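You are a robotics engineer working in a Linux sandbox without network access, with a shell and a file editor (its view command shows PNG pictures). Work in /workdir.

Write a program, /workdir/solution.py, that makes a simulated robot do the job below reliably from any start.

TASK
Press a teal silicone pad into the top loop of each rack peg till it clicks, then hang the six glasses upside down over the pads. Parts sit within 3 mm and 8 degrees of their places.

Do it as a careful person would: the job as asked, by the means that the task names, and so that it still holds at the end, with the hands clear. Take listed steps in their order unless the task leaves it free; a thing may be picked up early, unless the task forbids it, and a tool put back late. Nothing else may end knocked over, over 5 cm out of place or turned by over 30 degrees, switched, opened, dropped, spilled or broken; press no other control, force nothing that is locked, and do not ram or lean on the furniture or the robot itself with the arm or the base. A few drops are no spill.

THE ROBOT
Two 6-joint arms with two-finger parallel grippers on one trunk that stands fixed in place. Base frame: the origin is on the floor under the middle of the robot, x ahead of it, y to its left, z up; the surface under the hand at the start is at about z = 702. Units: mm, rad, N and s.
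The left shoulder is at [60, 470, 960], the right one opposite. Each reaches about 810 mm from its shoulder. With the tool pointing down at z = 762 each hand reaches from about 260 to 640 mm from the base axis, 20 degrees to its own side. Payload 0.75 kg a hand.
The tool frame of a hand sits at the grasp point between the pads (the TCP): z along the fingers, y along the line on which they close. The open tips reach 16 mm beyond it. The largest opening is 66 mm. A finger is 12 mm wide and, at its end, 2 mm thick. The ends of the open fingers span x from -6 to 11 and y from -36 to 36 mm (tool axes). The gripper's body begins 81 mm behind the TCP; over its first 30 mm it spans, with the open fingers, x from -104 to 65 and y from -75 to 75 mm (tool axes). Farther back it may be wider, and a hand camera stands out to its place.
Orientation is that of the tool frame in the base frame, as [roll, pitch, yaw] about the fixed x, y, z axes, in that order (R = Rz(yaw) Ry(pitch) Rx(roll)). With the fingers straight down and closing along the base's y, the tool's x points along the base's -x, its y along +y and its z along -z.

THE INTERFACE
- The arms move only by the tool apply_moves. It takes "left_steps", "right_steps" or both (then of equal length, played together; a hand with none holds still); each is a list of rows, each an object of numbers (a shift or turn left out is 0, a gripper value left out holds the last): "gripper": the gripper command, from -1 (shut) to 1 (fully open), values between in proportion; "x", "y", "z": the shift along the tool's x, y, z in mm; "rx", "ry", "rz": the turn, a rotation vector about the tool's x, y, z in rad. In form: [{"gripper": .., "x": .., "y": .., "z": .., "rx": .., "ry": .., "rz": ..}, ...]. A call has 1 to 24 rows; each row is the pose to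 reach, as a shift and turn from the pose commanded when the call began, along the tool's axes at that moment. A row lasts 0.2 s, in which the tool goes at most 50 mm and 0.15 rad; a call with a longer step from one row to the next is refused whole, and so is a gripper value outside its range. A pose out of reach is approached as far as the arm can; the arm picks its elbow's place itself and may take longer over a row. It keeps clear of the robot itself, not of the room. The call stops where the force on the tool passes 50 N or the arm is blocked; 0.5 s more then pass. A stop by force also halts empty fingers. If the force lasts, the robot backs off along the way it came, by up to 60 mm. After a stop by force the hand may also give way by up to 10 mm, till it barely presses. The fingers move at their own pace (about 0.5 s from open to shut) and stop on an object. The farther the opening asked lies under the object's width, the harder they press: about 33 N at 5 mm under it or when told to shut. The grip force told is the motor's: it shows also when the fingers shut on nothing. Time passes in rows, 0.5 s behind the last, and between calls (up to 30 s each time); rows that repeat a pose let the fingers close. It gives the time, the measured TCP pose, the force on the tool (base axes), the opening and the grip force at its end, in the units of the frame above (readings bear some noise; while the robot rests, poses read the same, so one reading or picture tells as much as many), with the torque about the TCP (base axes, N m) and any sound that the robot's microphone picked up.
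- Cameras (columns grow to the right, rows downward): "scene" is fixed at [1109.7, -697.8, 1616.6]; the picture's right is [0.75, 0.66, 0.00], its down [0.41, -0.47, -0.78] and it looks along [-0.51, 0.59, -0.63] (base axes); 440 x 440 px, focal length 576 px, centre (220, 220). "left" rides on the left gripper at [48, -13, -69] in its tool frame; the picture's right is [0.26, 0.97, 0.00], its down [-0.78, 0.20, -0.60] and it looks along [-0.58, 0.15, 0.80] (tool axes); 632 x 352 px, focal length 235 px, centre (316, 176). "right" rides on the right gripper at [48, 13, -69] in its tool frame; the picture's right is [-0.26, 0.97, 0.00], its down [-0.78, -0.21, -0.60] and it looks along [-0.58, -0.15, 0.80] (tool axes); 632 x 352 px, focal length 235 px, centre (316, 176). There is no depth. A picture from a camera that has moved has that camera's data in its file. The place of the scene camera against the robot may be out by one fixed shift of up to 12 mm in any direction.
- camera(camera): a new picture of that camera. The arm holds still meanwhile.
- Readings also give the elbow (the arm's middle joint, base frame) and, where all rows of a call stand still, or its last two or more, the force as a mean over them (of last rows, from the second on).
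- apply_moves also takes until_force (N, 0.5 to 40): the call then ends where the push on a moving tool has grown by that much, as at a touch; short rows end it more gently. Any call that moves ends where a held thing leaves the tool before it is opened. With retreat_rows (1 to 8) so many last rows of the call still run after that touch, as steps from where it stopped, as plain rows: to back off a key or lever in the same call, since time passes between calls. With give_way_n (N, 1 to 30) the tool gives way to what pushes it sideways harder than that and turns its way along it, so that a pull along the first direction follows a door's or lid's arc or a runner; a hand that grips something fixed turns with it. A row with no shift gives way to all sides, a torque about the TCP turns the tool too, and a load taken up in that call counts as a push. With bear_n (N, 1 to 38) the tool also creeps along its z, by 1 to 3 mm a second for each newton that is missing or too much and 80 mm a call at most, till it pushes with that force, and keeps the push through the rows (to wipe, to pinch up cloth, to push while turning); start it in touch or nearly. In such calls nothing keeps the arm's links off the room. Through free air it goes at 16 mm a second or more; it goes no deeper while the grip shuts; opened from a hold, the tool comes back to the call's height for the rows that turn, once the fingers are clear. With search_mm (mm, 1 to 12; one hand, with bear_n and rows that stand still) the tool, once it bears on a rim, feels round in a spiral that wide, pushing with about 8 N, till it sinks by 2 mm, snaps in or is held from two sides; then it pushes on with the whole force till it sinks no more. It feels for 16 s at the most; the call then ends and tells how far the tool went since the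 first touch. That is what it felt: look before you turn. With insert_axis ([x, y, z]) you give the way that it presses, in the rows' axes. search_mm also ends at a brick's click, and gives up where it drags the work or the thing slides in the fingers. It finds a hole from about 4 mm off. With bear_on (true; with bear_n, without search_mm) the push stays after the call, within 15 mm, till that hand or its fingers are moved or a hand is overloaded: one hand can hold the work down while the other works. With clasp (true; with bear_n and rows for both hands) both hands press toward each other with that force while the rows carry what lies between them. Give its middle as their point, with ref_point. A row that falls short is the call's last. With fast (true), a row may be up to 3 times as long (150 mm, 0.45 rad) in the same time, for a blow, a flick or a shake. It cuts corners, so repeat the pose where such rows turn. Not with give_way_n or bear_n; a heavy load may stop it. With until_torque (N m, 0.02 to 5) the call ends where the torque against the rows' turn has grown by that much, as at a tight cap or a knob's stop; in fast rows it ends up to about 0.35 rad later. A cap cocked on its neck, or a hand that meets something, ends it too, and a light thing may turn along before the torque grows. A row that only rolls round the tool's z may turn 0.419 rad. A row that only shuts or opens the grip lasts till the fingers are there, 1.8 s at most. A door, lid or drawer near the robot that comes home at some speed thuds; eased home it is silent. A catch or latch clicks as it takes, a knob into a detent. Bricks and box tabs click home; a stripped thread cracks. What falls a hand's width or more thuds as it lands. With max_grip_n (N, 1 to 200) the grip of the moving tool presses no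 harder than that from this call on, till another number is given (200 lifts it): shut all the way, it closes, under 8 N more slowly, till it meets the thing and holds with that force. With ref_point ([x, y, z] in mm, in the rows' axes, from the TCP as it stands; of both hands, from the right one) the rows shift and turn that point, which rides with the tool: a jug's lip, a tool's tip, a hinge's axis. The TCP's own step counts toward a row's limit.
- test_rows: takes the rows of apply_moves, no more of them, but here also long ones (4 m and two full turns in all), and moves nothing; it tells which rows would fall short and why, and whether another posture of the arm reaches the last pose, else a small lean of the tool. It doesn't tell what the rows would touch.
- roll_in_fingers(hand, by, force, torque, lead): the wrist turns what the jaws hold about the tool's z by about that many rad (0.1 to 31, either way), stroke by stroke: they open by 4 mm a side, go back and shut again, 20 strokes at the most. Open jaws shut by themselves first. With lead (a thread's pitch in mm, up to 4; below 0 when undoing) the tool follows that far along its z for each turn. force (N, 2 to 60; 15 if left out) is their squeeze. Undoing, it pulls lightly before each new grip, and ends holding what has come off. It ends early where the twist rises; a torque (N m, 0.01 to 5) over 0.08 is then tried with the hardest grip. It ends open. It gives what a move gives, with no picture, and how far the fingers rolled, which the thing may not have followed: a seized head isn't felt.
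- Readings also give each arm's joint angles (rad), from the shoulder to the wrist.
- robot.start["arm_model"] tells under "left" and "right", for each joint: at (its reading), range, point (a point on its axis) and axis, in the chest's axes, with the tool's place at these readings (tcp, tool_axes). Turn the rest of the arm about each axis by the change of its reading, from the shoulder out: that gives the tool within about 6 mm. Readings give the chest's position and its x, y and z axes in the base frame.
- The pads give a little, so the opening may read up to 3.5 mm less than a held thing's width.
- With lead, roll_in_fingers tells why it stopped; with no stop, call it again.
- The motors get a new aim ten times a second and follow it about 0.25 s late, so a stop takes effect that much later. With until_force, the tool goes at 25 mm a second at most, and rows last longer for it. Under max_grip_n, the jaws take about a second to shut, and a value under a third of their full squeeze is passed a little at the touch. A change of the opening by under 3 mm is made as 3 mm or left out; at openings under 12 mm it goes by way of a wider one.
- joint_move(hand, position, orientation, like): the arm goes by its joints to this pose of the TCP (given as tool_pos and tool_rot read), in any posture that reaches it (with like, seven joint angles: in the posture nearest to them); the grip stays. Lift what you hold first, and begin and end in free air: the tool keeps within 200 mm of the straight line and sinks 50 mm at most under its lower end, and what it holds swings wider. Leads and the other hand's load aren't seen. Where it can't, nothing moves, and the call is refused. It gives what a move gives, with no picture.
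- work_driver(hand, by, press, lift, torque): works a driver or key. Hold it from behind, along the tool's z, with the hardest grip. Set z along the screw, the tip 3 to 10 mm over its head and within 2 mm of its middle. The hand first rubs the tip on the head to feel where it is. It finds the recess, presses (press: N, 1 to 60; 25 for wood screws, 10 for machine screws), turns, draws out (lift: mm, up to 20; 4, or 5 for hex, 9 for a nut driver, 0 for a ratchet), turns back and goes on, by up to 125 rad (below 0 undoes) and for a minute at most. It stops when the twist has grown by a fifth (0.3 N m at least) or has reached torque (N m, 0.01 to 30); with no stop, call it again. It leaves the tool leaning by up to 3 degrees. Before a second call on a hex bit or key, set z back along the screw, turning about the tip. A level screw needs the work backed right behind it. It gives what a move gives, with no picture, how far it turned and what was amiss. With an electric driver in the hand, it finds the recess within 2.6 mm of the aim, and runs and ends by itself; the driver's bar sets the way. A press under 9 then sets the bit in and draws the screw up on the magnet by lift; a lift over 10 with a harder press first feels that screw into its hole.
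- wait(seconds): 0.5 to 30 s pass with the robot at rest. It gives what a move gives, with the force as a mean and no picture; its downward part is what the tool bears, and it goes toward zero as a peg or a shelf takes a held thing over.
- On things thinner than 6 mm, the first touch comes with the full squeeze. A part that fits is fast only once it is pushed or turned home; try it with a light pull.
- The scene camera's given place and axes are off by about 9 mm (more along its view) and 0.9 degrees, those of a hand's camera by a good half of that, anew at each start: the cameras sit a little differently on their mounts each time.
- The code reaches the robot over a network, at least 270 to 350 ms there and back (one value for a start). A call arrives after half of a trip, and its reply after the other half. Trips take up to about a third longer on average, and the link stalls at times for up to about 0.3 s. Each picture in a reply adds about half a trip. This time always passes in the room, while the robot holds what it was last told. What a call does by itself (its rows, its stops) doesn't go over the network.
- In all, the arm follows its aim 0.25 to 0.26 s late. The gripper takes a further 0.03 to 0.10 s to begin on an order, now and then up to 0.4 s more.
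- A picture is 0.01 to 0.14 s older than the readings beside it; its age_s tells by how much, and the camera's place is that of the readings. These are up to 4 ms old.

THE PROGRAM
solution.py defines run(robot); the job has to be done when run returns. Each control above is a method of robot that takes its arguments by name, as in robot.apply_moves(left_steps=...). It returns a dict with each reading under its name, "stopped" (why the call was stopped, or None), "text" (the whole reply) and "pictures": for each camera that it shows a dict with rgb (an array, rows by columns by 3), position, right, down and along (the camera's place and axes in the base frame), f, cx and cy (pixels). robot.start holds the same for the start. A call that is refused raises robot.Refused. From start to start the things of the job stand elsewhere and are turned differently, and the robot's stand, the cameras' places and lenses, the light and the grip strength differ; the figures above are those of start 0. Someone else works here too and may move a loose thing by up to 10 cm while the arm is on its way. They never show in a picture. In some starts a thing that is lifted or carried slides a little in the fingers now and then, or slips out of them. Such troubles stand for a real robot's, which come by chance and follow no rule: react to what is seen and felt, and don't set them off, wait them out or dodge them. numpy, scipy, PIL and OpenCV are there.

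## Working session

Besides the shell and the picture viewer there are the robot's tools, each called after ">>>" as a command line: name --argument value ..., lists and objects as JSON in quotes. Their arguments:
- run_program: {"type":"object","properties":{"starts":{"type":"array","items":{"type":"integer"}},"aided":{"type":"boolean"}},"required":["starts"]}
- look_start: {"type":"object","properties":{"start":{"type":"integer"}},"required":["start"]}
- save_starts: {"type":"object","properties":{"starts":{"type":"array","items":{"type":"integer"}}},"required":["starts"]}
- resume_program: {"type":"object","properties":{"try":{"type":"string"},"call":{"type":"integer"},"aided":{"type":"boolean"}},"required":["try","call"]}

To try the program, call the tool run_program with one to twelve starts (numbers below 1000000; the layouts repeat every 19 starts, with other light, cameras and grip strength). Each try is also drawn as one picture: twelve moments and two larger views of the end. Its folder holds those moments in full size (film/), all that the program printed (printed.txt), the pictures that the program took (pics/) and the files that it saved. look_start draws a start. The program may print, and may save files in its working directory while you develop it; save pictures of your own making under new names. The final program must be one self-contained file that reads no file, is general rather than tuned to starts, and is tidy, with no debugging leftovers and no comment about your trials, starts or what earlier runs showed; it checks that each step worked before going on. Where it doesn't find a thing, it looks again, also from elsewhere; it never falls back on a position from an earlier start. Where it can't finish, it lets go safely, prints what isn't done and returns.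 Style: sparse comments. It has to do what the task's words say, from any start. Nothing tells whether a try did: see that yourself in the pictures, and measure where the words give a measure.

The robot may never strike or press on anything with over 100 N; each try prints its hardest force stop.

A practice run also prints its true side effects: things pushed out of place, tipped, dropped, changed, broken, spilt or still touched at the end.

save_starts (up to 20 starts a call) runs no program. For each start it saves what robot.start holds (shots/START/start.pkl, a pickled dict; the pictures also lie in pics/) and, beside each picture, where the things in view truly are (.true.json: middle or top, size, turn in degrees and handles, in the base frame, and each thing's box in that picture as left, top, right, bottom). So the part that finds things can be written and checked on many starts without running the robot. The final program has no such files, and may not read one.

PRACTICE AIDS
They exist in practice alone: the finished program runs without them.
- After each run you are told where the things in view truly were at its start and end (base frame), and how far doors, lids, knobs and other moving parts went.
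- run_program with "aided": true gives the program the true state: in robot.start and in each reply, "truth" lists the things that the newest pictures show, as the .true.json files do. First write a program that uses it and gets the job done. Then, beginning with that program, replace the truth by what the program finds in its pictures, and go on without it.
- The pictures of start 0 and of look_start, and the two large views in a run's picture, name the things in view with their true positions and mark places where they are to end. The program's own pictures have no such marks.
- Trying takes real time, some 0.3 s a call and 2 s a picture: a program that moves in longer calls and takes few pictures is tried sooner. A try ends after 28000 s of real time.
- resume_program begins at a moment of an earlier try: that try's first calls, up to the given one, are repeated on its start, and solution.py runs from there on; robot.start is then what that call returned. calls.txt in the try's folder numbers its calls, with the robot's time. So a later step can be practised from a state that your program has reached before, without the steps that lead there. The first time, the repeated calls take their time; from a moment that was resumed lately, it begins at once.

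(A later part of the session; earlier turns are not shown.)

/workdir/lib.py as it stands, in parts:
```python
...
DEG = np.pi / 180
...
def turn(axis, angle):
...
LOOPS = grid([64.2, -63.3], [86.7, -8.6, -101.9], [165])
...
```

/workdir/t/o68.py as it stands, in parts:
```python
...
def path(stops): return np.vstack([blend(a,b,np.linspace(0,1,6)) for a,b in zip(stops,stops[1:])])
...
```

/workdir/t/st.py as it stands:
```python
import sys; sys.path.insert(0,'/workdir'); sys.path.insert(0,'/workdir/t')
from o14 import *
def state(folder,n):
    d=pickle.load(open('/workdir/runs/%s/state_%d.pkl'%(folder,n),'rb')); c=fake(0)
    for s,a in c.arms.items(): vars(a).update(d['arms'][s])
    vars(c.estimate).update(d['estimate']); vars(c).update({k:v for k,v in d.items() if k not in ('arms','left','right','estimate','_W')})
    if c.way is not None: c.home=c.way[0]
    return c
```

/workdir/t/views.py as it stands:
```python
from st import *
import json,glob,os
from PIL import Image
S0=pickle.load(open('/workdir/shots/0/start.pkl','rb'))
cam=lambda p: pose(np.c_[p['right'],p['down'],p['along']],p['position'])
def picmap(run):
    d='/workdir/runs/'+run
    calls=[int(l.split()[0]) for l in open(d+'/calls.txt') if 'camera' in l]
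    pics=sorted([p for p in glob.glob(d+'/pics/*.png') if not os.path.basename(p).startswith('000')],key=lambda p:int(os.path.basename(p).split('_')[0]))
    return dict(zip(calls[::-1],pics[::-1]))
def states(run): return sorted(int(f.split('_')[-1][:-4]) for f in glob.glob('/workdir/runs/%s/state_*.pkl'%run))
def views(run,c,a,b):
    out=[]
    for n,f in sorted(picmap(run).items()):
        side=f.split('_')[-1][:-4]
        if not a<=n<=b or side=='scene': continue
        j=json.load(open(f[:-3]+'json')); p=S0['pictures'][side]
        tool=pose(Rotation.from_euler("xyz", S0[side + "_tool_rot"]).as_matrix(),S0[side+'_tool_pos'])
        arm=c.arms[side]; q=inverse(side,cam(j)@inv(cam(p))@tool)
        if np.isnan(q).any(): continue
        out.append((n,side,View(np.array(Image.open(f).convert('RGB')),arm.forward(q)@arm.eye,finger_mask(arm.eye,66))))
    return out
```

```bash
cd /workdir && ./L 137_start125 | awk '$1>=180 && $1<=330' | cut -c1-140; echo; ./L 137_start124 | awk '$1>=150 && $1<=280' | grep -v push | cut -c1-170; cat t/pv.py; ls runs/137_start121/pics | awk -F_ '$1>365 && $1<398' | tr '\n' ' '; ls runs/137_start125/pics | awk -F_ '$1>240 && $1<320' | tr '\n' ' '
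```

```text
193 424 find [26, 192, 192, 50]
193 424 true glass rack [383.0, -231.0, 828.0] est-true [1.58 -1.45 -0.94] tilt 0 yaw -121.0
193 424 slide: off 4.89 [383.88 -229.74] -31.12
193 424 detour 0.36
195 430 pad right [268.01 -402.59 732.15] [0.98 0.54 -0.16] 1.0 lean 15.0 
199 436 between [-0.14 0.19 -0.74] 1.0
200 438 gripped 31.0
202 441 held [0.15 -0.19 -0.9 ] 1.0 31.0
202 441 press 0 44 35.0 [6.67] 0.7
205 449 held [-0.25 0.01 1.11] 1.0 32.3
210 457 touch [1.98 0.81 4.79]
211 460 push 5 [0.78 0.21 2.06] [-0.7 1.3 5.8] 32.3
212 462 push 12 [0.67 0.33 1.78] [1. 0.9 14.8] 32.3
213 464 push 19 [0.74 0.12 1.56] [3. 1.3 19.6] 32.3
214 466 ! None snap
214 466 push 26 [0.77 0.03 0.68] [3.4 1.6 23.4] 32.3
218 474 lies [-0.05 -1.2 0.05 1.36 -0.05 2.86]
220 480 pad right [311.63 -27.75 730.67] [0.35 1.41 -1.52] 1.0 lean 0.0 
224 486 between [-0.88 0.26 -0.32] 0.96
225 488 gripped 30.7
227 491 held [0.4 -0.22 -0.96] 0.97 30.7
227 491 press 1 44 10.0 [6.76] 0.63
231 502 held [-0.8 0.14 1.15] 0.97 32.3
237 512 touch [1.43 0.92 5.44]
238 514 push 5 [1.76 1.01 4.14] [-4.7 -2.3 9.6] 32.3
245 526 touch [-1.24 -1.04 7.73]
246 528 push 5 [-1.3 -1.67 3.82] [-4. -2.5 12.8] 32.3
251 537 touch [1.28 1.47 8.16]
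252 539 push 5 [0.87 0.49 6.84] [-3.1 -3.4 15.2] 32.6
260 551 settle 8 [-0.38 -0.62 -1.13]
261 553 touch [1.67 1.02 7.02]
262 555 push 5 [1.85 0.78 6.61] [-2.8 -2. 15.4] 32.6
268 565 touch [-0.29 1.34 6.52]
269 567 push 5 [-0.59 0.69 5.3 ] [-0.7 0.1 16.2] 32.6
270 569 push 12 [-0.48 0.58 5.29] [-2.4 -0.5 21. ] 32.6
271 571 push 19 [-0.54 0.71 5.12] [-3.5 -0.9 27. ] 32.6
272 573 push 26 [-0.79 0.45 4.94] [-3. 0.3 32.3] 32.6
273 575 push 33 [-0.75 0.55 3.95] [-1. 1.3 35.6] 32.6
274 577 push 39 [-0.8 0.53 1.63] [-1.5 0.9 38.4] 32.6
278 585 lies [0.06 -33.89 -0.01 -9.58 2.02 -1.14]
278 585 FAILED a pad doesn't stay in its loop
281 592 find [42, 175, 175, 50]
281 592 true glass rack [383.0, -233.0, 828.0] est-true [2.3 -1.81 -1.98] tilt 0 yaw -122.0
306 642 survey 12 pads [[279.0, -468.0], [260.0, 3.0], [260.0, -59.0], [258.0, -129.0], [558.0, -168.0]] glasses [[377.0, 343.0], [630.0, 19
309 649 perched [0.33 -0.21 0.19 -4.81 2.6 -0.23]
311 652 perched [-0.17 3.8 -0.06 0.88 -0.78 -3.34]
314 657 between [-0.99 0.47 5.47] 0.27
315 660 FAILED a pad has moved
317 665 find [26, 182, 182, 39]
317 665 true glass rack [383.0, -233.0, 828.0] est-true [2.47 -2.5 -2.25] tilt 0 yaw -122.0

167 358 survey 9 pads [[313.0, -6.0], [259.0, 27.0], [258.0, -40.0], [257.0, -107.0], [268.0, -403.0], [291.0, -470.0]] glasses [[378.0, 406.0], [486.0, 386.0], [654.0, 3
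167 358 in the way [] []
170 365 find [58, 192, 193, 64]
170 365 true glass rack [561.0, 56.0, 813.0] est-true [-0.7 -0.45 0.36] tilt 0 yaw -80.0
170 365 slide: off 333.4 [562.63 53.04] 9.84
170 365 hold right -89.45 -45.0 0.0 90.0 23.78 16 16 [677.08 325.46]
189 411 find [24, 210, 209, 53]
189 411 true glass rack [376.0, -225.0, 813.0] est-true [-0.59 0.73 0.03] tilt 0 yaw -114.0
189 411 slide: off 5.02 [376.79 -226.15] -24.66
191 416 pad right [313.41 -6.79 716.4 ] [0.29 -0.85 -0.09] 0.92 lean 0.0 
194 421 between [-0.8 0.34 0.36] 1.0
195 423 gripped 31.4
197 426 held [0.57 -0.16 -0.22] 0.97 31.4
197 426 press 0 44 35.0 [6.88] 0.62
200 434 held [-0.82 0.21 1.35] 1.0 32.3
202 438 touch [0.38 0.25 3.75]
205 445 ! None snap
209 452 lies [0. 1.49 0.01 0.63 0.15 2.73]
211 458 pad right [259.07 27.08 716.13] [-0.03 -0.1 -0.26] 0.92 lean 0.0 
215 464 between [-0.97 0.34 0.28] 0.96
216 466 gripped 31.2
218 468 held [0.32 -0.24 -0.64] 0.97 31.2
218 468 press 1 44 -0.0 [7.27] 0.61
222 479 held [-0.36 0.12 0.38] 1.0 31.2
225 484 touch [-0.12 -0.01 3.4 ]
226 486 ! None snap
230 493 lies [0.06 0.17 -0.02 0.26 0.88 3.28]
233 500 pad right [252.05 -39.65 717.13] [-5.96 0. 0.75] 0.0 lean 0.0 [-1. -0. 0.]
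235 503 pad right [246.09 -39.65 717.13] [-5.96 0. 0. ] 0.0 lean 0.0 [-1. -0. 0.]
237 505 pad right [240.12 -39.65 717.13] [-5.96 0. 0. ] 0.0 lean 0.0 [-1. -0. 0.]
239 507 pad right [234.16 -39.65 717.13] [-5.96 0. 0. ] 0.0 lean 0.0 [-1. -0. 0.]
239 507 FAILED a pad isn't where it was seen
241 512 find [21, 187, 185, 35]
241 512 true glass rack [376.0, -226.0, 813.0] est-true [-0.47 -0. -0.16] tilt 0 yaw -115.0
273 580 survey 12 pads [[269.0, -403.0], [257.0, -107.0], [292.0, -470.0], [181.0, -14.0]] glasses [[654.0, 300.0], [486.0, 386.0], [378.0, 406.0], [377.0, 154.0], [506.0
275 584 FAILED a pad lies where no hand can get at it
277 588 find [24, 200, 196, 46]
277 588 true glass rack [376.0, -226.0, 813.0] est-true [0.18 -0.04 -0.38] tilt 0 yaw -115.0
"""pv.py run n1 n2 ...: the pictures of these calls side by side in /tmp/b.png"""
from views import *
P=picmap(sys.argv[1]); ims=[]
for n in sys.argv[2:]:
    n=min(P,key=lambda k:abs(k-int(n))); im=np.ascontiguousarray((255*(np.array(Image.open(P[n]).convert('RGB'))/255.)**.7).astype(np.uint8)); cv2.putText(im,str(n),(5,20),0,.6,(255,255,0),1); ims.append(im)
if len(ims)%2: ims.append(0*ims[0])
Image.fromarray(np.vstack([np.hstack(ims[i:i+2]) for i in range(0,len(ims),2)])).save("/tmp/b.png")
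382_right.json 382_right.png 384_right.json 384_right.png 390_right.json 390_right.png 393_right.json 393_right.png 396_right.json 396_right.png 244_right.json 244_right.png 258_right.json 258_right.png 260_right.json 260_right.png 264_right.json 264_right.png 267_right.json 267_right.png 272_right.json 272_right.png 
```

```bash
cd /workdir/t && cat views.py | head -30; python pv.py 137_start121 369 372 394 396 && cp /tmp/b.png /tmp/b1.png; python pv.py 137_start125 227 231 278 309 311 315; cat ../src/g_room.py
```

```text
from st import *
import json,glob,os
from PIL import Image
S0=pickle.load(open('/workdir/shots/0/start.pkl','rb'))
cam=lambda p: pose(np.c_[p['right'],p['down'],p['along']],p['position'])
def picmap(run):
    d='/workdir/runs/'+run
    calls=[int(l.split()[0]) for l in open(d+'/calls.txt') if 'camera' in l]
    pics=sorted([p for p in glob.glob(d+'/pics/*.png') if not os.path.basename(p).startswith('000')],key=lambda p:int(os.path.basename(p).split('_')[0]))
    return dict(zip(calls[::-1],pics[::-1]))
def states(run): return sorted(int(f.split('_')[-1][:-4]) for f in glob.glob('/workdir/runs/%s/state_*.pkl'%run))
def views(run,c,a,b):
    out=[]
    for n,f in sorted(picmap(run).items()):
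        side=f.split('_')[-1][:-4]
        if not a<=n<=b or side=='scene': continue
        j=json.load(open(f[:-3]+'json')); p=S0['pictures'][side]
        tool=pose(Rotation.from_euler("xyz", S0[side + "_tool_rot"]).as_matrix(),S0[side+'_tool_pos'])
        arm=c.arms[side]; q=inverse(side,cam(j)@inv(cam(p))@tool)
        if np.isnan(q).any(): continue
        out.append((n,side,View(np.array(Image.open(f).convert('RGB')),arm.forward(q)@arm.eye,finger_mask(arm.eye,66))))
    return out
# ---- Keeping clear of things

HAND_BOXES = np.array([[[-21, -75, -108], [21, 75, -78]], [[-35, -35, -230], [35, 35, -100]],
                       [[20, -24, -88], [62, 24, -68]], [[-107, -22, -140], [-35, 22, -87]]], float)
PLATFORM_FRONT, PLATFORM_TOP = 182.0, 835.0
RACK_POINTS = np.vstack([WIRES[:, :3], grid([-88, 88], np.arange(-105, 106, 15), [15]),
                         grid(np.arange(-70, 71, 14), [-128, 128], [15])]
                        + [handle(np.arange(-120, 121, 6)) + (x, 0, 1.5) for x in (-5.5, 5.5)])
GLASS_POINTS = np.vstack([ring(wall_radius(h), h, 24) for h in (30, 55, 80, 104)] + [ring(28, 0, 12), ring(34.7, 5, 60)])


def hand_corners(width):
    """The last four are the fingertips."""
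    fingers = [grid([-2 - 0.39 * t, 7.8 + 0.31 * t], np.multiply([-1, 1], width / 2 + 2 + 0.43 * t), [16 - t])
               for t in (60, 0)]
    return np.vstack([grid(*box.T) for box in HAND_BOXES] + fingers)


def hand_distance(local, width):
    """Roughly how far points, given in the tool's frame, lie from the hand."""
    x, y, t = local[..., 0], np.abs(local[..., 1]) - width / 2, 16 - local[..., 2]
    nearest = np.maximum.reduce([x - 7.8 - 0.31 * t, -2 - 0.39 * t - x, 0.101 * t - y, y - 2 - 0.43 * t,
                                 -t, t - 95, np.abs(x) - 27.5, y - 27])
    for low, high in HAND_BOXES:
        out = np.maximum(low - local, local - high)
        nearest = np.minimum(nearest, np.maximum(np.maximum(out[..., 0], out[..., 1]), out[..., 2]))
    return nearest


def clearance(arm, qs, points, table, width=OPEN, glass=None):
    """The least distance of hand, forearm and held glass from the points, the table and the robot's platform."""
    elbow, wrist, tool = (arm.mount @ frame for frame in links(arm.side, qs + arm.zero))
    body = place(tool, hand_corners(width))
    if glass is not None:
        body = np.hstack([place(tool @ glass, GLASS_POINTS[::3]), body])
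    least = np.minimum(body[:, :-4, 2].min(1) - table,
                       np.maximum(body[..., 0] - PLATFORM_FRONT, body[..., 2] - PLATFORM_TOP).min(1))
    base = body - SHOULDER[arm.side]
    least = np.minimum(least, np.maximum(norm(base[..., :2]) - 80, base[..., 2] - 50).min(1))
    points = points[cKDTree(place(tool, -130 * Z)).query(points)[0] < 300]
    if len(points):
        least = np.minimum(least, hand_distance(place(inv(tool), points), width).min(1))
        local = place(inv(wrist), points)
        local[..., 2] -= np.clip(local[..., 2], -FOREARM, 0)
        least = np.minimum(least, norm(local).min(1) - 38)
        if glass is not None:
            local = place(inv(tool @ glass), points)
            least = np.minimum(least, np.maximum(norm(local[..., :2]) - 42, np.abs(local[..., 2] - 52) - 52).min(1))
    return least
```

View /tmp/b1.png

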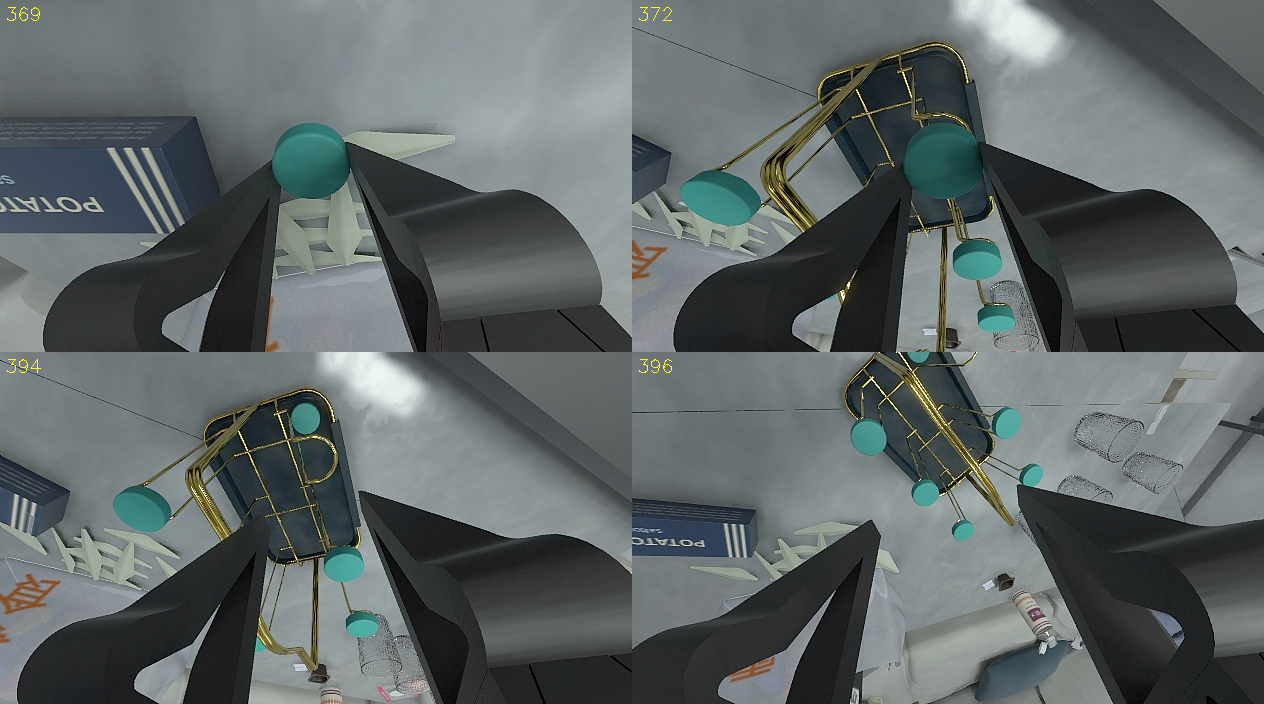

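View /tmp/b.png

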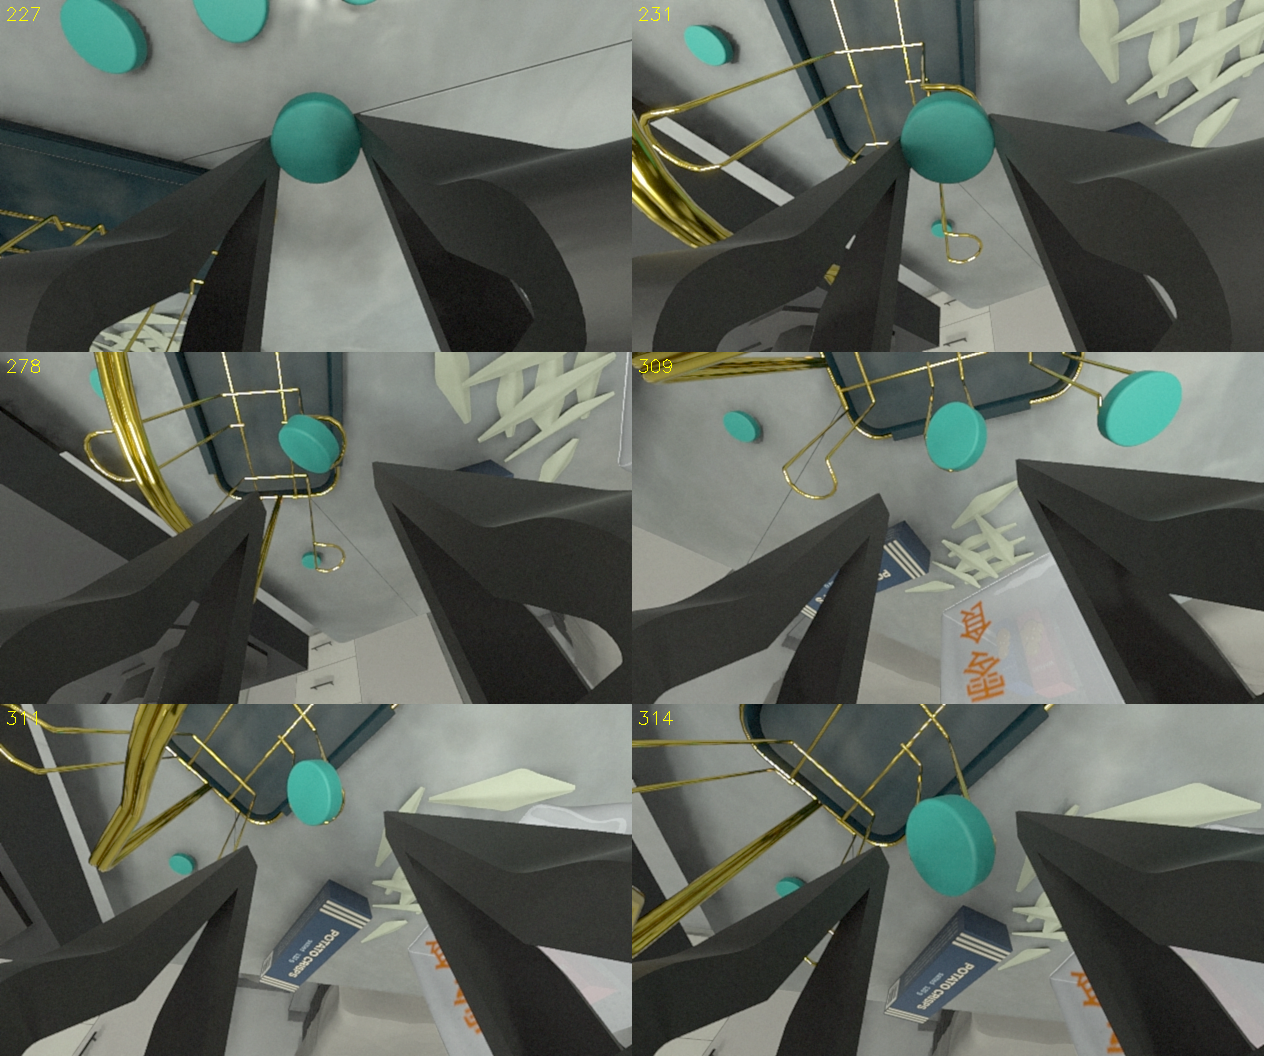

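```bash
cd /workdir && cat t/o83.py && sed -n 1,60p src/d_rack.py && cat src/e_pad.py && grep -n "def seat" -A4 src/h_cell.py
```

```text
from views import *
import re
S=[]
for d in sorted(glob.glob('/workdir/runs/13[026]_*')):
    run=os.path.basename(d); cur=None; yaw=0; held=None
    for l in open(d+'/log.txt'):
        v=[float(x) for x in re.findall(r'-?\d+\.?\d*',l)]; w=l.split()
        if len(w)<3: continue
        if 'slide: off' in l: yaw=v[5]
        if w[2]=='press': cur=dict(run=run,n=int(v[0]),peg=int(v[2]),w=v[3],head=v[4],yaw=yaw,seq=[],snap=False); S.append(cur)
        elif cur is None: continue
        elif w[2]=='held': cur['held']=v[2:5]; cur['nh']=int(v[0])
        elif w[2]=='touch': cur['seq'].append((0,np.array(v[2:5])@turn(2,yaw*DEG)[:3,:3],0))
        elif w[2]=='push': cur['seq'].append((v[2],np.array(v[3:6])@turn(2,yaw*DEG)[:3,:3],v[8]))
        elif 'snap' in l: cur['snap']=True
        elif w[2]=='lies': cur['lies']=v[2:]; cur=None
fmt=lambda s:'%s%.1f,%.1f,%.1f'%('T' if s[0]==0 else '%d:'%s[0],*s[1])
if __name__=='__main__':
  for s in S:
    if s['w']==44 and (not s['snap'] or sum(q[0]==5 for q in s['seq'])>1): print(s['run'][:3],s['run'][-3:],s['peg'],'h%d'%s['head'],s['snap'],' '.join(fmt(q) for q in s['seq'] if q[0]), '' if s['snap'] else s.get('lies'))
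  F=np.array([[s['peg'],*[q for q in s['seq'] if q[0]==5][0][1]] for s in S if s['w']==44 and any(q[0]==5 for q in s['seq'])])
  print(np.histogram(F[:,3],np.arange(0,9)))
# ---- The rack: x across it, y along its handle, z up from the table

LOOPS = grid([64.2, -63.3], [86.7, -8.6, -101.9], [165])


def handle(y):
    return np.c_[0 * y, y, 198.2 + 28 * np.cos(np.minimum(np.abs(y) / 42.1, np.pi / 2))]


def rack_wires():
    """Rows of point, tangent and radius."""
    rows = []

    def wire(points, radius):
        points = np.asarray(points, float)
        rows.append(np.c_[(points[1:] + points[:-1]) / 2, unit(np.diff(points, axis=0)), [radius] * (len(points) - 1)])

    for loop in LOOPS:
        out = np.sign(loop[0]) * X
        knee, foot = loop - 8.5 * out - 1.5 * Z, loop - 23.2 * out + [3, 0, -130.3]
        for half in (-15.05 * Y, 15.05 * Y):
            wire(np.linspace(foot, knee, 11) + half, 1.25)
            wire(np.linspace(knee, loop, 3) + half, 1.25)
        t = np.linspace(0, np.pi, 11)[:, None]
        wire(loop + 15.6 * (Y * np.cos(t) + out * np.sin(t)), 1.25)
    for s in (-1, 1):
        wire(np.linspace((0.6 + 25.5 * s, -100, 29), (0.6 + 25.5 * s, 100, 29), 17), 1.6)
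        wire(np.linspace((-45, 129.6 * s, 7.4), (45, 129.6 * s, 7.4), 7), 3)
        for across_sign in (-1, 1):
            wire((ring(30.6, 7.4, 20)[:6] + [53.1, 98.9, 0]) * [across_sign, s, 1], 3)
        wire(np.linspace((0, 127.9 * s, 30), (0, 123.3 * s, 185), 11), 3.7)
        wire(handle(s * np.linspace(70, 110, 5)), 3.7)
    wire(handle(np.linspace(-50, 50, 11)), 3.7)
    return np.vstack(rows)


WIRES = rack_wires()


def gold(rgb):
    image = balanced(rgb)
    r, g, b = image.transpose(2, 0, 1)
    return np.clip(((r + g) / 2 - b - 0.5 * np.abs(0.85 * r - g)) / (image.mean(2) + 30), -0.05, 0.5)


def wire_scores(golden, cameras, sigma, wires=WIRES[::2]):
    image = np.clip(golden - 0.03, 0, 0.2)
    image = np.clip(blur(image, sigma) - blur(image, 3 * sigma), -0.1 / sigma, 0.1 / sigma)
    image[[0, -1]] = image[:, [0, -1]] = 0
    return sample(image, project(cameras, wires[:, :3])).sum(1)


def match_wires(golden, camera, reach):
    pixels, normals = across(camera, WIRES[:, :3], WIRES[:, 3:6])
    depth = place(inv(camera), WIRES[:, :3])[:, 2]
    use = (depth > 30) & in_view(pixels) & (norm(np.cross(unit(WIRES[:, :3] - camera[:3, 3]), WIRES[:, 3:6])) > 0.2)
    use[0] |= not use.any()
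    pixels, normals = pixels[use], normals[use]
    width = np.hypot(np.minimum(WIRES[use, 6] * FOCAL / np.maximum(depth[use], 30), 12) * 0.9, 0.8)
    steps, taps = np.linspace(-1, 1, 41) * (reach + 0.3 * width)[:, None], np.linspace(-3, 3, 13)
# ---- Pads: the origin is the middle of the cap's top, z points away from the plug

PAD_HEIGHT, SEATED = 16.0, 12.0


def teal(rgb):
    r, g, b = blur(balanced(rgb), 0.7).transpose(2, 0, 1)
    return (np.minimum(g, b + 0.1 * g) - r - np.maximum(b - g, 0)) / (g + 18)


def pad_points(size):
    return size * np.vstack([ring(15.9, -1.2, 48), ring(16.75, -2.2, 48), ring(16.75, -10.8, 48), ring(9.3, -16, 24)])


def spot_pads(view, table, size):
    """Places of teal patches if they lay on the table, and their areas as shares of a whole pad's."""
    rgb, camera, _ = view
    mask = cv2.morphologyEx(np.uint8(teal(rgb) > 0.28), cv2.MORPH_OPEN, np.ones((2, 2), np.uint8), anchor=(0, 0))
    labels, count = ndimage.label(cv2.morphologyEx(mask, cv2.MORPH_CLOSE, np.ones((5, 5), np.uint8)))
    found = []
    for patch in (np.argwhere((labels == k + 1))[:, ::-1] + 1 for k in range(count)):
        spot = on_level(camera, patch.mean(0), table + PAD_HEIGHT * size)
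        if len(patch) < 25 or norm(spot - camera[:3, 3]) > 800:
            continue
        for _ in range(3):
            m = cv2.moments(cv2.convexHull(np.float32(project(camera, spot + pad_points(size)))))
            drift = patch.mean(0) - np.array([m["m10"], m["m01"]]) / m["m00"]
            spot = on_level(camera, project(camera, spot) + drift, spot[2])
        if len(patch) > 0.3 * m["m00"]:
            found.append((spot, len(patch) / m["m00"]))
    return found


def fit_pad(view, guess, spread, size):
    """Fits a pad's outline. Returns its pose and the share of the unhidden outline that fits."""
    rgb, camera, hidden = view
    colour, points, spread = teal(rgb), pad_points(size), np.asarray(spread, float)
    inside = np.float32(np.where(hidden, 0, np.clip((colour - 0.28) * 8, -1, 1)))
    core = np.vstack([ring(r * size, h * size, 16) for r in (8, 15) for h in (-1.5, -8.5)])
    step = search([lambda d, s=s: sample(blur(inside, s), project(camera, place(guess @ twist(d), core))).mean(1)
                   - 0.003 * norm(d / spread) ** 2 for s in (6, 4, 2)], spread, 500)
    redness = np.maximum(balanced(rgb) @ np.float32([1.2, -0.6, -0.6]) + 150, 0)
    for reach, by_hue in ((10, 250), (6, 250), (3, 100), (2, 0)):
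        pixels = project(camera, place(guess @ twist(step), points))
        hull = cv2.convexHull(np.float32(pixels), returnPoints=False)[:, 0]
        pixels = pixels[hull]
        normals = unit(unit(np.roll(pixels, -1, 0) - pixels) + unit(pixels - np.roll(pixels, 1, 0)))[:, ::-1] * [1, -1]
        clear = in_view(pixels, 5) & (sample(np.float32(hidden), pixels[None])[0] < 0.5)
        found, seen = rising_edges(redness + by_hue * np.clip(0.36 - colour, 0, 0.26), pixels, normals, reach)
        use = found & clear

        def misfit(d):
            gaps = ((project(camera, place(guess @ twist(d), points[hull])) - seen) * normals).sum(1)
            return np.r_[gaps[use], d / spread]

        fit = least_squares(misfit, step, loss="soft_l1", f_scale=reach / 4, x_scale=spread, ftol=1e-4)
        step = fit.x
    return guess @ twist(step), (np.abs(fit.fun[:-6]) < 1.2).sum() / max(clear.sum(), 15)


def shows_plug(view, pad, size):
    """Whether rings show in what should be a pad's smooth top."""
    rings = size * np.array([ring(r, -3, 48) for r in np.arange(6, 14.1, 0.5)])
    shades = sample(np.log(grey(view.rgb) + 5), project(inv(pad) @ view.camera, rings)).reshape(-1, 8, 6).mean(2)
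    return np.median(np.abs(shades[2:] - shades[:-2]).max(0)) > 0.075
55:    def seat(self, peg):
56-        """The middle of a seated pad's top, in the rack's frame."""
57-        return self.size * (LOOPS[peg] + SEATED * Z)
58-
59-    def hanging(self, peg):
```

```bash
cd /workdir/t && cat > o84.py <<'E'
from views import *
import re
S=[]
for d in sorted(glob.glob('/workdir/runs/1[1-3][0-9]_*')):
    run=os.path.basename(d); cur=None; yaw=0
    if not os.path.exists(d+'/log.txt'): continue
    for l in open(d+'/log.txt'):
        v=[float(x) for x in re.findall(r'-?\d+\.?\d*',l)]; w=l.split()
        if len(w)<3: continue
        if 'slide: off' in l: yaw=v[5]
        if w[2]=='press' and len(v)>4: cur=dict(run=run,n=int(v[0]),peg=int(v[2]),w=v[3],head=v[4],yaw=yaw,seq=[],snap=False); S.append(cur)
        elif cur is None: continue
        elif w[2]=='held': cur['held']=v[2:5]; cur['nh']=int(v[0])
        elif w[2]=='touch': cur['seq'].append((0,np.array(v[2:5])@turn(2,yaw*DEG)[:3,:3],0))
        elif w[2]=='push' and len(v)>8: cur['seq'].append((v[2],np.array(v[3:6])@turn(2,yaw*DEG)[:3,:3],v[8]))
        elif 'snap' in l: cur['snap']=True
        elif w[2]=='lies': cur['lies']=v[2:]; cur=None
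def fmt(s,q):
    sg=np.sign(LOOPS[s['peg'],0]); p=q[1]+(0.8*sg,0,0)+(np.array([-.4,-.3,0]) if int(s['run'][:3])>=137 else 0)
    return '%s%.1f,%.1f,%.1f'%('T' if q[0]==0 else '%d:'%q[0],p[0]*sg,p[1],p[2])
if __name__=='__main__':
  H=[s for s in S if s['w']==44 and s['seq']]
  print(len(H),sum(s['snap'] for s in H))
  for s in H:
    if not s['snap']:
        P=[q for q in s['seq'] if q[0]]; k=max([i for i,q in enumerate(P) if q[0]==5] or [0]); L=s.get('lies')
        print(s['run'][:3],s['run'][-3:],s['n'],'p%d'%s['peg'],'h%d'%s['head'],'n%d'%sum(q[0]==0 for q in s['seq']),' '.join(fmt(s,q) for q in P[k:]),'|',L and (L[1],L[3],L[4],L[5]))
E
python o84.py
```

```text
215 201
130 121 259 p1 h35 n1 5:0.6,-0.1,2.8 12:0.6,0.1,2.6 19:0.6,0.4,2.0 26:0.6,-0.2,-0.5 | (-0.61, 0.44, 0.49, 4.1)
130 121 315 p2 h145 n1 5:1.0,-0.3,3.4 12:0.9,0.0,2.9 19:1.1,0.4,0.1 | (1.1, 0.97, 0.7, 3.44)
130 121 414 p5 h-180 n2 5:0.8,0.7,4.7 12:0.6,0.6,4.5 19:0.7,0.8,3.9 26:0.5,0.3,1.8 | (0.64, -0.02, 0.36, 4.12)
130 124 296 p3 h150 n5 5:0.0,-1.0,2.5 12:0.0,-0.9,2.5 19:-0.0,-0.9,2.5 26:-0.1,-0.9,2.5 33:-0.1,-0.9,2.1 39:-0.4,-0.8,1.9 | (11.41, 6.07, 1.41, 1.13)
130 125 336 p5 h145 n2 5:0.0,0.0,6.3 12:-0.4,-1.0,4.3 19:-0.6,-1.0,4.0 26:-0.6,-0.7,3.3 | (11.2, 5.99, 1.09, 1.36)
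130 127 286 p2 h35 n3 5:1.9,-0.7,6.4 12:2.1,-0.7,6.3 19:2.0,-0.7,6.2 26:2.1,-0.8,5.2 33:1.7,-1.0,4.7 39:1.8,-1.1,4.0 | (-1.99, 0.25, -0.1, 3.14)
132 133 247 p2 h35 n3 5:2.1,0.2,7.6 12:2.1,0.2,7.3 19:1.6,0.2,7.3 26:1.3,0.1,6.6 33:1.2,0.0,6.3 39:1.2,-0.1,5.5 | (0.19, 0.35, -0.14, 3.55)
132 139 276 p1 h30 n1 5:0.8,1.0,2.9 12:0.7,1.0,2.7 19:0.6,1.0,2.3 26:0.1,0.3,0.3 | (1.67, 0.01, 0.47, 3.78)
136 137 356 p4 h180 n2 5:1.6,0.9,6.6 12:1.6,1.0,6.5 19:1.3,-0.8,4.4 26:1.2,-0.8,3.7 | (-1.64, 3.03, 2.04, 3.54)
136 140 289 p2 h160 n5 5:-0.2,0.7,6.4 12:-0.2,0.7,6.4 19:-0.3,-0.4,4.9 26:-1.2,-2.7,0.7 | []
137 121 244 p2 h145 n4 5:-1.1,-0.9,4.9 12:-1.0,-0.8,4.7 19:-0.9,-0.9,3.5 26:-1.0,-1.3,1.8 | (-0.65, -0.15, 0.0, 3.45)
137 121 369 p5 h180 n3 5:1.7,0.5,5.5 12:1.3,-0.1,4.1 19:1.1,-0.1,3.6 26:1.0,-0.2,1.9 | []
137 125 227 p1 h10 n5 5:-0.5,-0.0,5.3 12:-0.3,-0.1,5.3 19:-0.4,0.0,5.1 26:-0.5,-0.3,4.9 33:-0.5,-0.2,4.0 39:-0.6,-0.3,1.6 | (-33.89, -9.58, 2.02, -1.14)
137 140 199 p0 h35 n6 5:1.0,-0.4,5.5 | None
```

```bash
cd /workdir/t && cat > o85.py <<'E'
from o84 import *
np.set_printoptions(precision=2,suppress=True,linewidth=200)
def rel(s,q):
    sg=np.sign(LOOPS[s['peg'],0]); p=q[1]+(0.8*sg,0,0)+(np.array([-.4,-.3,0]) if int(s['run'][:3])>=137 else 0)
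    return p*[sg,1,1]
H=[s for s in S if s['w']==44 and s['seq'] and int(s['run'][:3])>=126]
for sg in (1,-1):
  for peg in ((0,1,2) if sg>0 else (3,4,5)):
    C=[s for s in H if s['snap'] and s['peg']==peg and s.get('lies')]
    F=np.array([rel(s,s['seq'][-1]) for s in C]); L=np.array([s['lies'] for s in C])[:,[1,3,4,5]]*[sg,sg,1,1]
    T=np.array([rel(s,s['seq'][0]) for s in C])
    print(peg,len(C),'first',T.mean(0),T.std(0),'final',F.mean(0),F.std(0),'lies',L.mean(0),L.std(0))
# all 5N touches: height vs lateral
A=np.array([[*rel(s,q)] for s in H for q in s['seq'] if q[0]==5])
for lo in np.arange(-1.5,3,.5):
    m=(A[:,0]>=lo)&(A[:,0]<lo+.5)&(abs(A[:,1])<1.2)
    if m.any(): print('x',lo,m.sum(),np.percentile(A[m,2],[10,50,90]))
for lo in np.arange(-2.5,2.5,.5):
    m=(A[:,1]>=lo)&(A[:,1]<lo+.5)&(abs(A[:,0]-.6)<1.0)
    if m.any(): print('y',lo,m.sum(),np.percentile(A[m,2],[10,50,90]))
from collections import Counter,defaultdict
D=defaultdict(list)
for s in H: D[s['run']].append('%d%s'%(s['seq'][-1][0],'' if s['snap'] else '!'))
for k,v in D.items(): print(k[:3],k[-3:],' '.join(v),end=' | ')
E
python o85.py; grep -n "def sight_rack" -A22 ../src/h_cell.py; grep -n "def choose_low" -B18 -A14 ../src/h_cell.py; sed -n 388,394p ../runs/137_start121/calls.txt | cut -c1-200; cat ../debug.py
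```

```text
0 36 first [0.8  0.55 4.69] [0.62 0.84 1.64] final [0.89 0.08 1.77] [0.43 1.   1.98] lies [0.8  0.4  0.02 2.  ] [1.22 0.69 0.96 0.71]
1 33 first [1.06 0.33 4.2 ] [0.83 0.59 1.19] final [1.1  0.08 1.28] [0.55 0.53 1.21] lies [0.43 0.26 0.42 2.48] [1.69 0.55 0.39 0.67]
2 31 first [1.08 0.72 4.73] [0.7  0.88 1.54] final [ 1.17 -0.13  1.94] [0.61 0.63 1.68] lies [-0.48  0.43 -0.23  2.  ] [3.45 0.75 0.57 0.68]
3 35 first [0.81 0.4  4.51] [0.7  0.85 1.34] final [ 0.8  -0.16  1.47] [0.68 0.77 1.06] lies [-1.22  0.14  0.07  2.43] [3.71 0.46 0.61 0.59]
4 35 first [0.84 0.65 4.44] [0.65 0.85 1.16] final [0.86 0.01 1.29] [0.68 0.88 1.09] lies [-2.49  0.41  0.41  2.94] [5.42 0.59 0.36 0.57]
5 31 first [0.88 0.25 4.6 ] [0.63 0.63 0.81] final [0.76 0.02 3.07] [0.61 0.68 0.79] lies [-2.89  0.44  0.09  3.07] [5.45 0.84 0.5  0.45]
x -1.5 2 [2.57 3.62 4.68]
x -1.0 4 [2.13 3.   4.05]
x -0.5 17 [1.91 2.88 5.93]
x 0.0 33 [1.1  2.85 4.27]
x 0.5 76 [1.61 3.   4.5 ]
x 1.0 50 [1.3  2.95 4.33]
x 1.5 28 [0.88 2.73 5.48]
x 2.0 7 [2.13 4.38 6.78]
x 2.5 3 [3.72 4.09 4.86]
y -2.5 2 [0.91 2.21 3.5 ]
y -1.5 8 [0.62 2.03 4.21]
y -1.0 15 [1.45 2.24 3.7 ]
y -0.5 44 [1.45 2.86 4.31]
y 0.0 57 [0.93 2.56 4.49]
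y 0.5 52 [1.68 3.08 4.62]
y 1.0 27 [2.18 3.69 5.78]
y 1.5 8 [2.15 3.09 4.94]
y 2.0 4 [2.86 4.79 7.63]
130 118 26 26 26 39 33 12 | 130 119 26 26 19 26 33 12 | 130 120 26 26 33 26 19 12 | 130 121 26 26! 19! 26 26 26! | 130 122 26 19 26 26 26 19 | 130 123 26 26 33 19 26 5 | 130 124 19 12 12 39! 19 12 5 | 130 125 19 26 26 19 26 26! 26 | 130 126 5 12 5 5 12 5 | 130 127 5 5 39! 12 5 5 | 132 128 12 5 12 12 12 12 | 132 129 5 12 5 5 12 5 | 132 130 26 26 19 26 26 19 | 132 131 26 26 26 19 12 19 | 132 132 26 26 26 26 19 19 | 132 133 5 5 39! 5 5 5 | 132 134 5 5 5 5 5 5 | 132 135 12 5 5 5 5 5 | 132 136 26 26 26 19 26 12 | 132 139 26 26! 26 26 19 19 | 136 127 5 5 5 5 5 5 | 136 131 12 26 26 19 19 12 | 136 137 19 26 39 19 26! 12 12 | 136 138 26 33 12 19 19 12 | 136 139 26 33 26 26 26 19 | 136 140 19 26 26! 26 26 19 | 136 141 5 5 5 5 12 5 | 136 142 26 26 26 33 26 26 | 137 121 33 26 26! 33 33 26! | 137 124 19 5 12 19 5 | 137 125 26 39! | 137 127 5 5 5 5 5 5 | 137 131 26 19 26 26 19 12 | 137 133 5 5 5 5 5 5 | 137 137 19 19 33 12 5 12 | 137 140 5! 26 33 19 33 33 19 | 148:    def sight_rack(self, arm, view, slid=3.0):
149-        """Updates the estimate. Returns the rack's pose, as this very picture has it if it shows enough."""
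150-        self.estimate.loosen(slid)
151-        sighting = self.estimate.sight(arm, view.rgb, 60 if self.hung else 27)
152-        if sighting is None:
153-            return self.rack
154-        self.estimate.absorb([sighting])
155-        return arm.camera @ inv(scaled(sighting[2], self.size))
156-
157-    def find_rack_by_pads(self, view):
158-        """Hung glasses hide the rack's wires, but the pads show through them."""
159-        unseen = np.pad(view.hidden[9:-9, 9:-9], 9, constant_values=True)
160-        sure = np.float32(teal(view.rgb) > 0.15) * ~unseen
161-        likely = np.where(unseen, np.float32(0.15), sure)
162-        inner, outer = (np.vstack([self.seat(peg) + ring(radius, 0, 8) for peg in self.padded]) for radius in (10, 24))
163-
164-        def score(racks, sigma):
165-            cameras = inv(racks) @ view.camera
166-            return (sample(blur(likely, sigma), project(cameras, inner))
167-                    - sample(blur(sure, sigma), project(cameras, outer))).mean(1)
168-
169-        span = 144 if self.right.glass is None else 48
170-        steps = grid([0], [0], np.arange(-60, 61, 6) * DEG, *[np.arange(-span, span + 1, 8)] * 2, [0])
70-        return np.vstack([place(self.rack, np.vstack(fixed)), place(stays_at, np.vstack(hand))]
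71-                         + [spot + pad for spot in self.pads] + [spot + glass for spot in self.glasses]
72-                         + [place(lying, glass) for lying in self.fallen])
73-
74-    def room(self, arm, tools, width=OPEN, points=None):
75-        """The clearance at each of these poses; minus infinity out of reach."""
76-        room, reached = np.full(len(tools), -np.inf), arm.leeway(tools) > 0.03
77-        if reached.any():
78-            points = self.obstacles(arm) if points is None else points
79-            room[reached] = clearance(arm, arm.inverse(tools[reached]), points, self.table, width)
80-        return room
81-
82-    def choose(self, arm, tools, room, cost=0, least=3, plenty=25):
83-        """The index of the pose that is clear, easy on the joints and near the arm's posture, or None."""
84-        turning = np.nan_to_num(np.abs(arm.inverse(tools) - arm.q)[:, 3:].sum(1))
85-        merit = np.minimum(room, plenty) + 60 * np.minimum(arm.leeway(tools), 0.35) - 1.5 * turning - cost
86-        return int(np.argmax(np.where(room >= least, merit, -np.inf))) if room.max() >= least else None
87-
88:    def choose_low(self, arm, tools, width, cost=0):
89-        """The best of these poses that can also be come at from straight above, or None."""
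90-        beneath = np.vstack([self.obstacles(arm) - depth * Z for depth in range(0, 151, 30)])
91-        room = self.room(arm, tools, width, beneath[beneath[:, 2] > self.table])
92-        best = self.choose(arm, tools, np.minimum(room, self.room(arm, shift(60 * Z) @ tools, width)), cost)
93-        return None if best is None else tools[best]
94-
95-    def clear_paths(self, arm, tool, width):
96-        """Random paths to a pose that keep clear of things, each with a cost that grows with its length and height.
97-        They get bolder and tighter till some are found."""
98-        ends, points, random, enough = np.array([arm.tool, tool]), self.obstacles(arm), self.random, 1.0
99-        outline = np.vstack([hand_corners(OPEN)] + ([] if arm.glass is None else [place(arm.glass, GLASS_POINTS)]))
100-        for effort in np.linspace(0, 1, 300):
101-            level, goal = ends[:, 2, 3].min() + random.uniform(0, 400 * effort ** 0.2), arm.inverse(tool)
102-            if effort > enough or np.isnan(goal).any():
388 808.5 s apply_moves
389 810.5 s apply_moves
390 812.6 s apply_moves
391 815.4 s apply_moves
392 817.2 s apply_moves
393 819.9 s apply_moves
394 820.2 s camera
import pickle as _pk, os as _os
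np.set_printoptions(precision=2,suppress=True,linewidth=200)
_S=dict(n=0,t=0,last=None,robot=None,quiet=False)
def LOG(*a):
    if len(a)==1 and a[0] is None: return
    if _S['quiet']: return
    a=[round(float(v),2) if isinstance(v,(float,np.floating)) else v for v in a]
    if _S['robot'] is None: print(*a); return
    with open('log.txt','a') as f: print('%d %.0f'%(_S['n'],_S['t']),*a,file=f)
def KEEP(tag,**k):
    if _S['robot'] is None: return
    with open('keep.pkl','ab') as f: _pk.dump(dict({a:tuple(b) if isinstance(b,View) else b for a,b in k.items()},tag=tag,n=_S['n'],truth=things(),W=_S.get('W')),f)
def SAVE(cell,tag=''):
    robots={s:a.robot for s,a in cell.arms.items()}
    for a in cell.arms.values(): a.robot=None
    n=_S['n']; _pk.dump(dict(vars(cell),arms={s:vars(a) for s,a in cell.arms.items()},left=0,right=0,estimate={k:v for k,v in vars(cell.estimate).items() if k!='arms'},_W=_S.get('W')),open('state_%d.pkl'%n,'wb')); LOG('SAVED',n,tag)
    for s,a in cell.arms.items(): a.robot=robots[s]
def LOAD(robot,folder,n,cls=None):
    d=_pk.load(open('/workdir/runs/%s/state_%d.pkl'%(folder,n),'rb')); _S['n']=n; robot.start=robot.wait(seconds=.5); cell=(cls or Cell)(robot)
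    for s,a in cell.arms.items(): vars(a).update(d['arms'][s],robot=robot); a.read(robot.start)
    vars(cell.estimate).update(d['estimate']); _S['W']=d['_W']
    vars(cell).update({k:v for k,v in d.items() if k not in ('arms','left','right','estimate','_W')}); cell.random=np.random.default_rng(1) if 'random' not in d else cell.random; return cell
def gauge(cell):
    t=_S['robot'].start.get('truth')
    if not t: return
    t=_S['rack'][0]; _S['W']=cell.rack@inv(pose(turn(2,(t['yaw']+90)*DEG),(*t['centre'][:2],t['foot_top_z'][0]))); LOG('gauge',_S['W'][:3,3],heading_of(_S['W'][:3,0])/DEG,'size',t['size'][0]/2.62)
def things(name=''):
    t=(_S['last'] or {}).get('truth') or []; t=t['things'] if isinstance(t,dict) else t
    return [x for x in t if name in x['name']]
def TRUE(name,near,tag=''):
    L=things(name)
    if L:
        W=_S.get('W',np.eye(4)); t=min(L,key=lambda t:norm(place(W,t['centre'])-near)); LOG('  true',tag,name,t['centre'],'est-true',near-place(W,t['centre']),'tilt',t['tilt'],'yaw',t.get('yaw')); return t
def kept(folder):
    out=[]
    with open(folder+'/keep.pkl','rb') as f:
        while True:
            try: out.append(_pk.load(f))
            except EOFError: return out
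class Spy:
    def __init__(s,r): s._r=r; s.start=r.start; s.Refused=r.Refused; _S['robot']=s; _S['last']=r.start
    def __getattr__(s,k):
        def f(**kw):
            _S['n']+=1; r=getattr(s._r,k)(**kw); _S['t']=r.get('time',_S['t'])
            if r.get('pictures'):
                _S['last']=r; _S['rack']=things('glass rack') or _S.get('rack'); _S['pads']=(_S.get('pads',[])+[t['centre'] for t in things('silicone') if t['centre'][2]>850])
            if k=='apply_moves' and _S.get('trace'):
                with open('trace.pkl','ab') as f: _pk.dump((_S['n'],kw,{a:b for a,b in r.items() if a not in('pictures','truth','text')}),f)
            if r.get('stopped') or r.get('heard'): LOG('  !',r.get('stopped'),r.get('heard'))
            for key in r:
                if 'reach' in key: LOG('  !',key,r[key])
            return r
        return f
if 'run' in globals():
    _run=run
    def run(robot): _run(Spy(robot))
VERBOSE=False
def draw(rgb,uv,box=None,k=2,gamma=.7,r=1.):
    x0,y0,x1,y1=box or (0,0,rgb.shape[1],rgb.shape[0])
    im=cv2.warpAffine((255*(rgb/255.)**gamma).astype(np.uint8),np.array([[k,0,(.5-x0)*k-.5],[0,k,(.5-y0)*k-.5]],float),(int((x1-x0)*k),int((y1-y0)*k)),flags=cv2.INTER_CUBIC)
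    for U,c in zip(uv if isinstance(uv,list) else [uv],((255,0,0),(0,255,0),(0,120,255),(255,255,0))):
        for u in U.reshape(-1,2): cv2.circle(im,tuple(np.round(((u-[x0,y0]+.5)*k-.5)*16).clip(-99999,99999).astype(int).tolist()),int(16*r),c,-1,cv2.LINE_AA,4)
    return im
def CHECK(peg,seen,off):
    G=things('embossed'); W=_S.get('W')
    if not G or W is None or not _S.get('pads'): return
    g=min(G,key=lambda t:norm((place(W,t['centre'])-seen[:3,3])[:2])); p=min(_S['pads'][::-1],key=lambda p:round(norm(np.subtract(p,g['centre'])[:2])/30))
    d=(W[:3,:3]@np.subtract(p,g['centre'])*[1,1,0])@seen[:3,:2]
    LOG('  TRUEOFF',peg,d,'err',None if off is None else off@seen[:3,:2]-d,'tilt',g['tilt'],'rack',[(*t['centre'][:2],t['yaw']) for t in things('glass rack')])
def FINAL():
    r=_S['robot']
    if not _S.get('W') is not None: return
    T={}
    for cam in ('scene','right','left'):
        r.camera(camera=cam)
        for t in things(): T[t['name'],tuple(t['centre'])]=t
    G=np.array([t['centre'] for t in T.values() if 'emboss' in t['name'] and t['centre'][2]>800]); R=[t for t in T.values() if t['name']=='glass rack'] or _S.get('rack')
    if len(G)<6 or not R: return LOG('FINAL',len(G),R)
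    R=R[0]; best=None
    for yaw in R['yaw']+90+np.linspace(-.6,.6,7):
        g=place(inv(pose(turn(2,yaw*DEG),R['centre'])),G); L=LOOPS*R['size'][0]/262
        d=(g[np.argmin(norm((g[None]-L[:,None])[...,:2]),1)]-L)[:,:2]
        if best is None or (d**2).sum()<(best**2).sum(): best=d
    LOG('FINAL',best.round(1).tolist(),'max',norm(best).max(),'tilts',sorted(t['tilt'] for t in T.values() if 'emboss' in t['name'])[0])
def OFFS(tag='',cams=('scene',)):
    r=_S['robot']; T={}
    if r is None or _S.get('W') is None: return
    for cam in cams:
        r.camera(camera=cam)
        for t in things(): T[t['name'],tuple(t['centre'])]=t
    GL=[t for t in T.values() if 'emboss' in t['name'] and t['centre'][2]>790]; G=np.array([t['centre'] for t in GL]); R=[t for t in T.values() if t['name']=='glass rack']
    if not len(G) or not R: return LOG('OFFS',tag,len(G),R)
    R=R[0]; best=None; L=LOOPS*R['size'][0]/262
    for yaw in R['yaw']+90+np.linspace(-.5,.5,7):
        g=place(inv(pose(turn(2,yaw*DEG),R['centre'])),G); k=np.argmin(norm((g[:,None]-L[None])[...,:2]),1)
        d=(g-L[k])[np.argsort(k),:2]
        if best is None or (d**2).sum()<(best**2).sum(): best=d
    LOG('OFFS',tag,R['centre'],R['yaw'],R['tilt'],'mean',best.mean(0),best.round(0).astype(int).tolist(),min(t['tilt'] for t in GL))
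```

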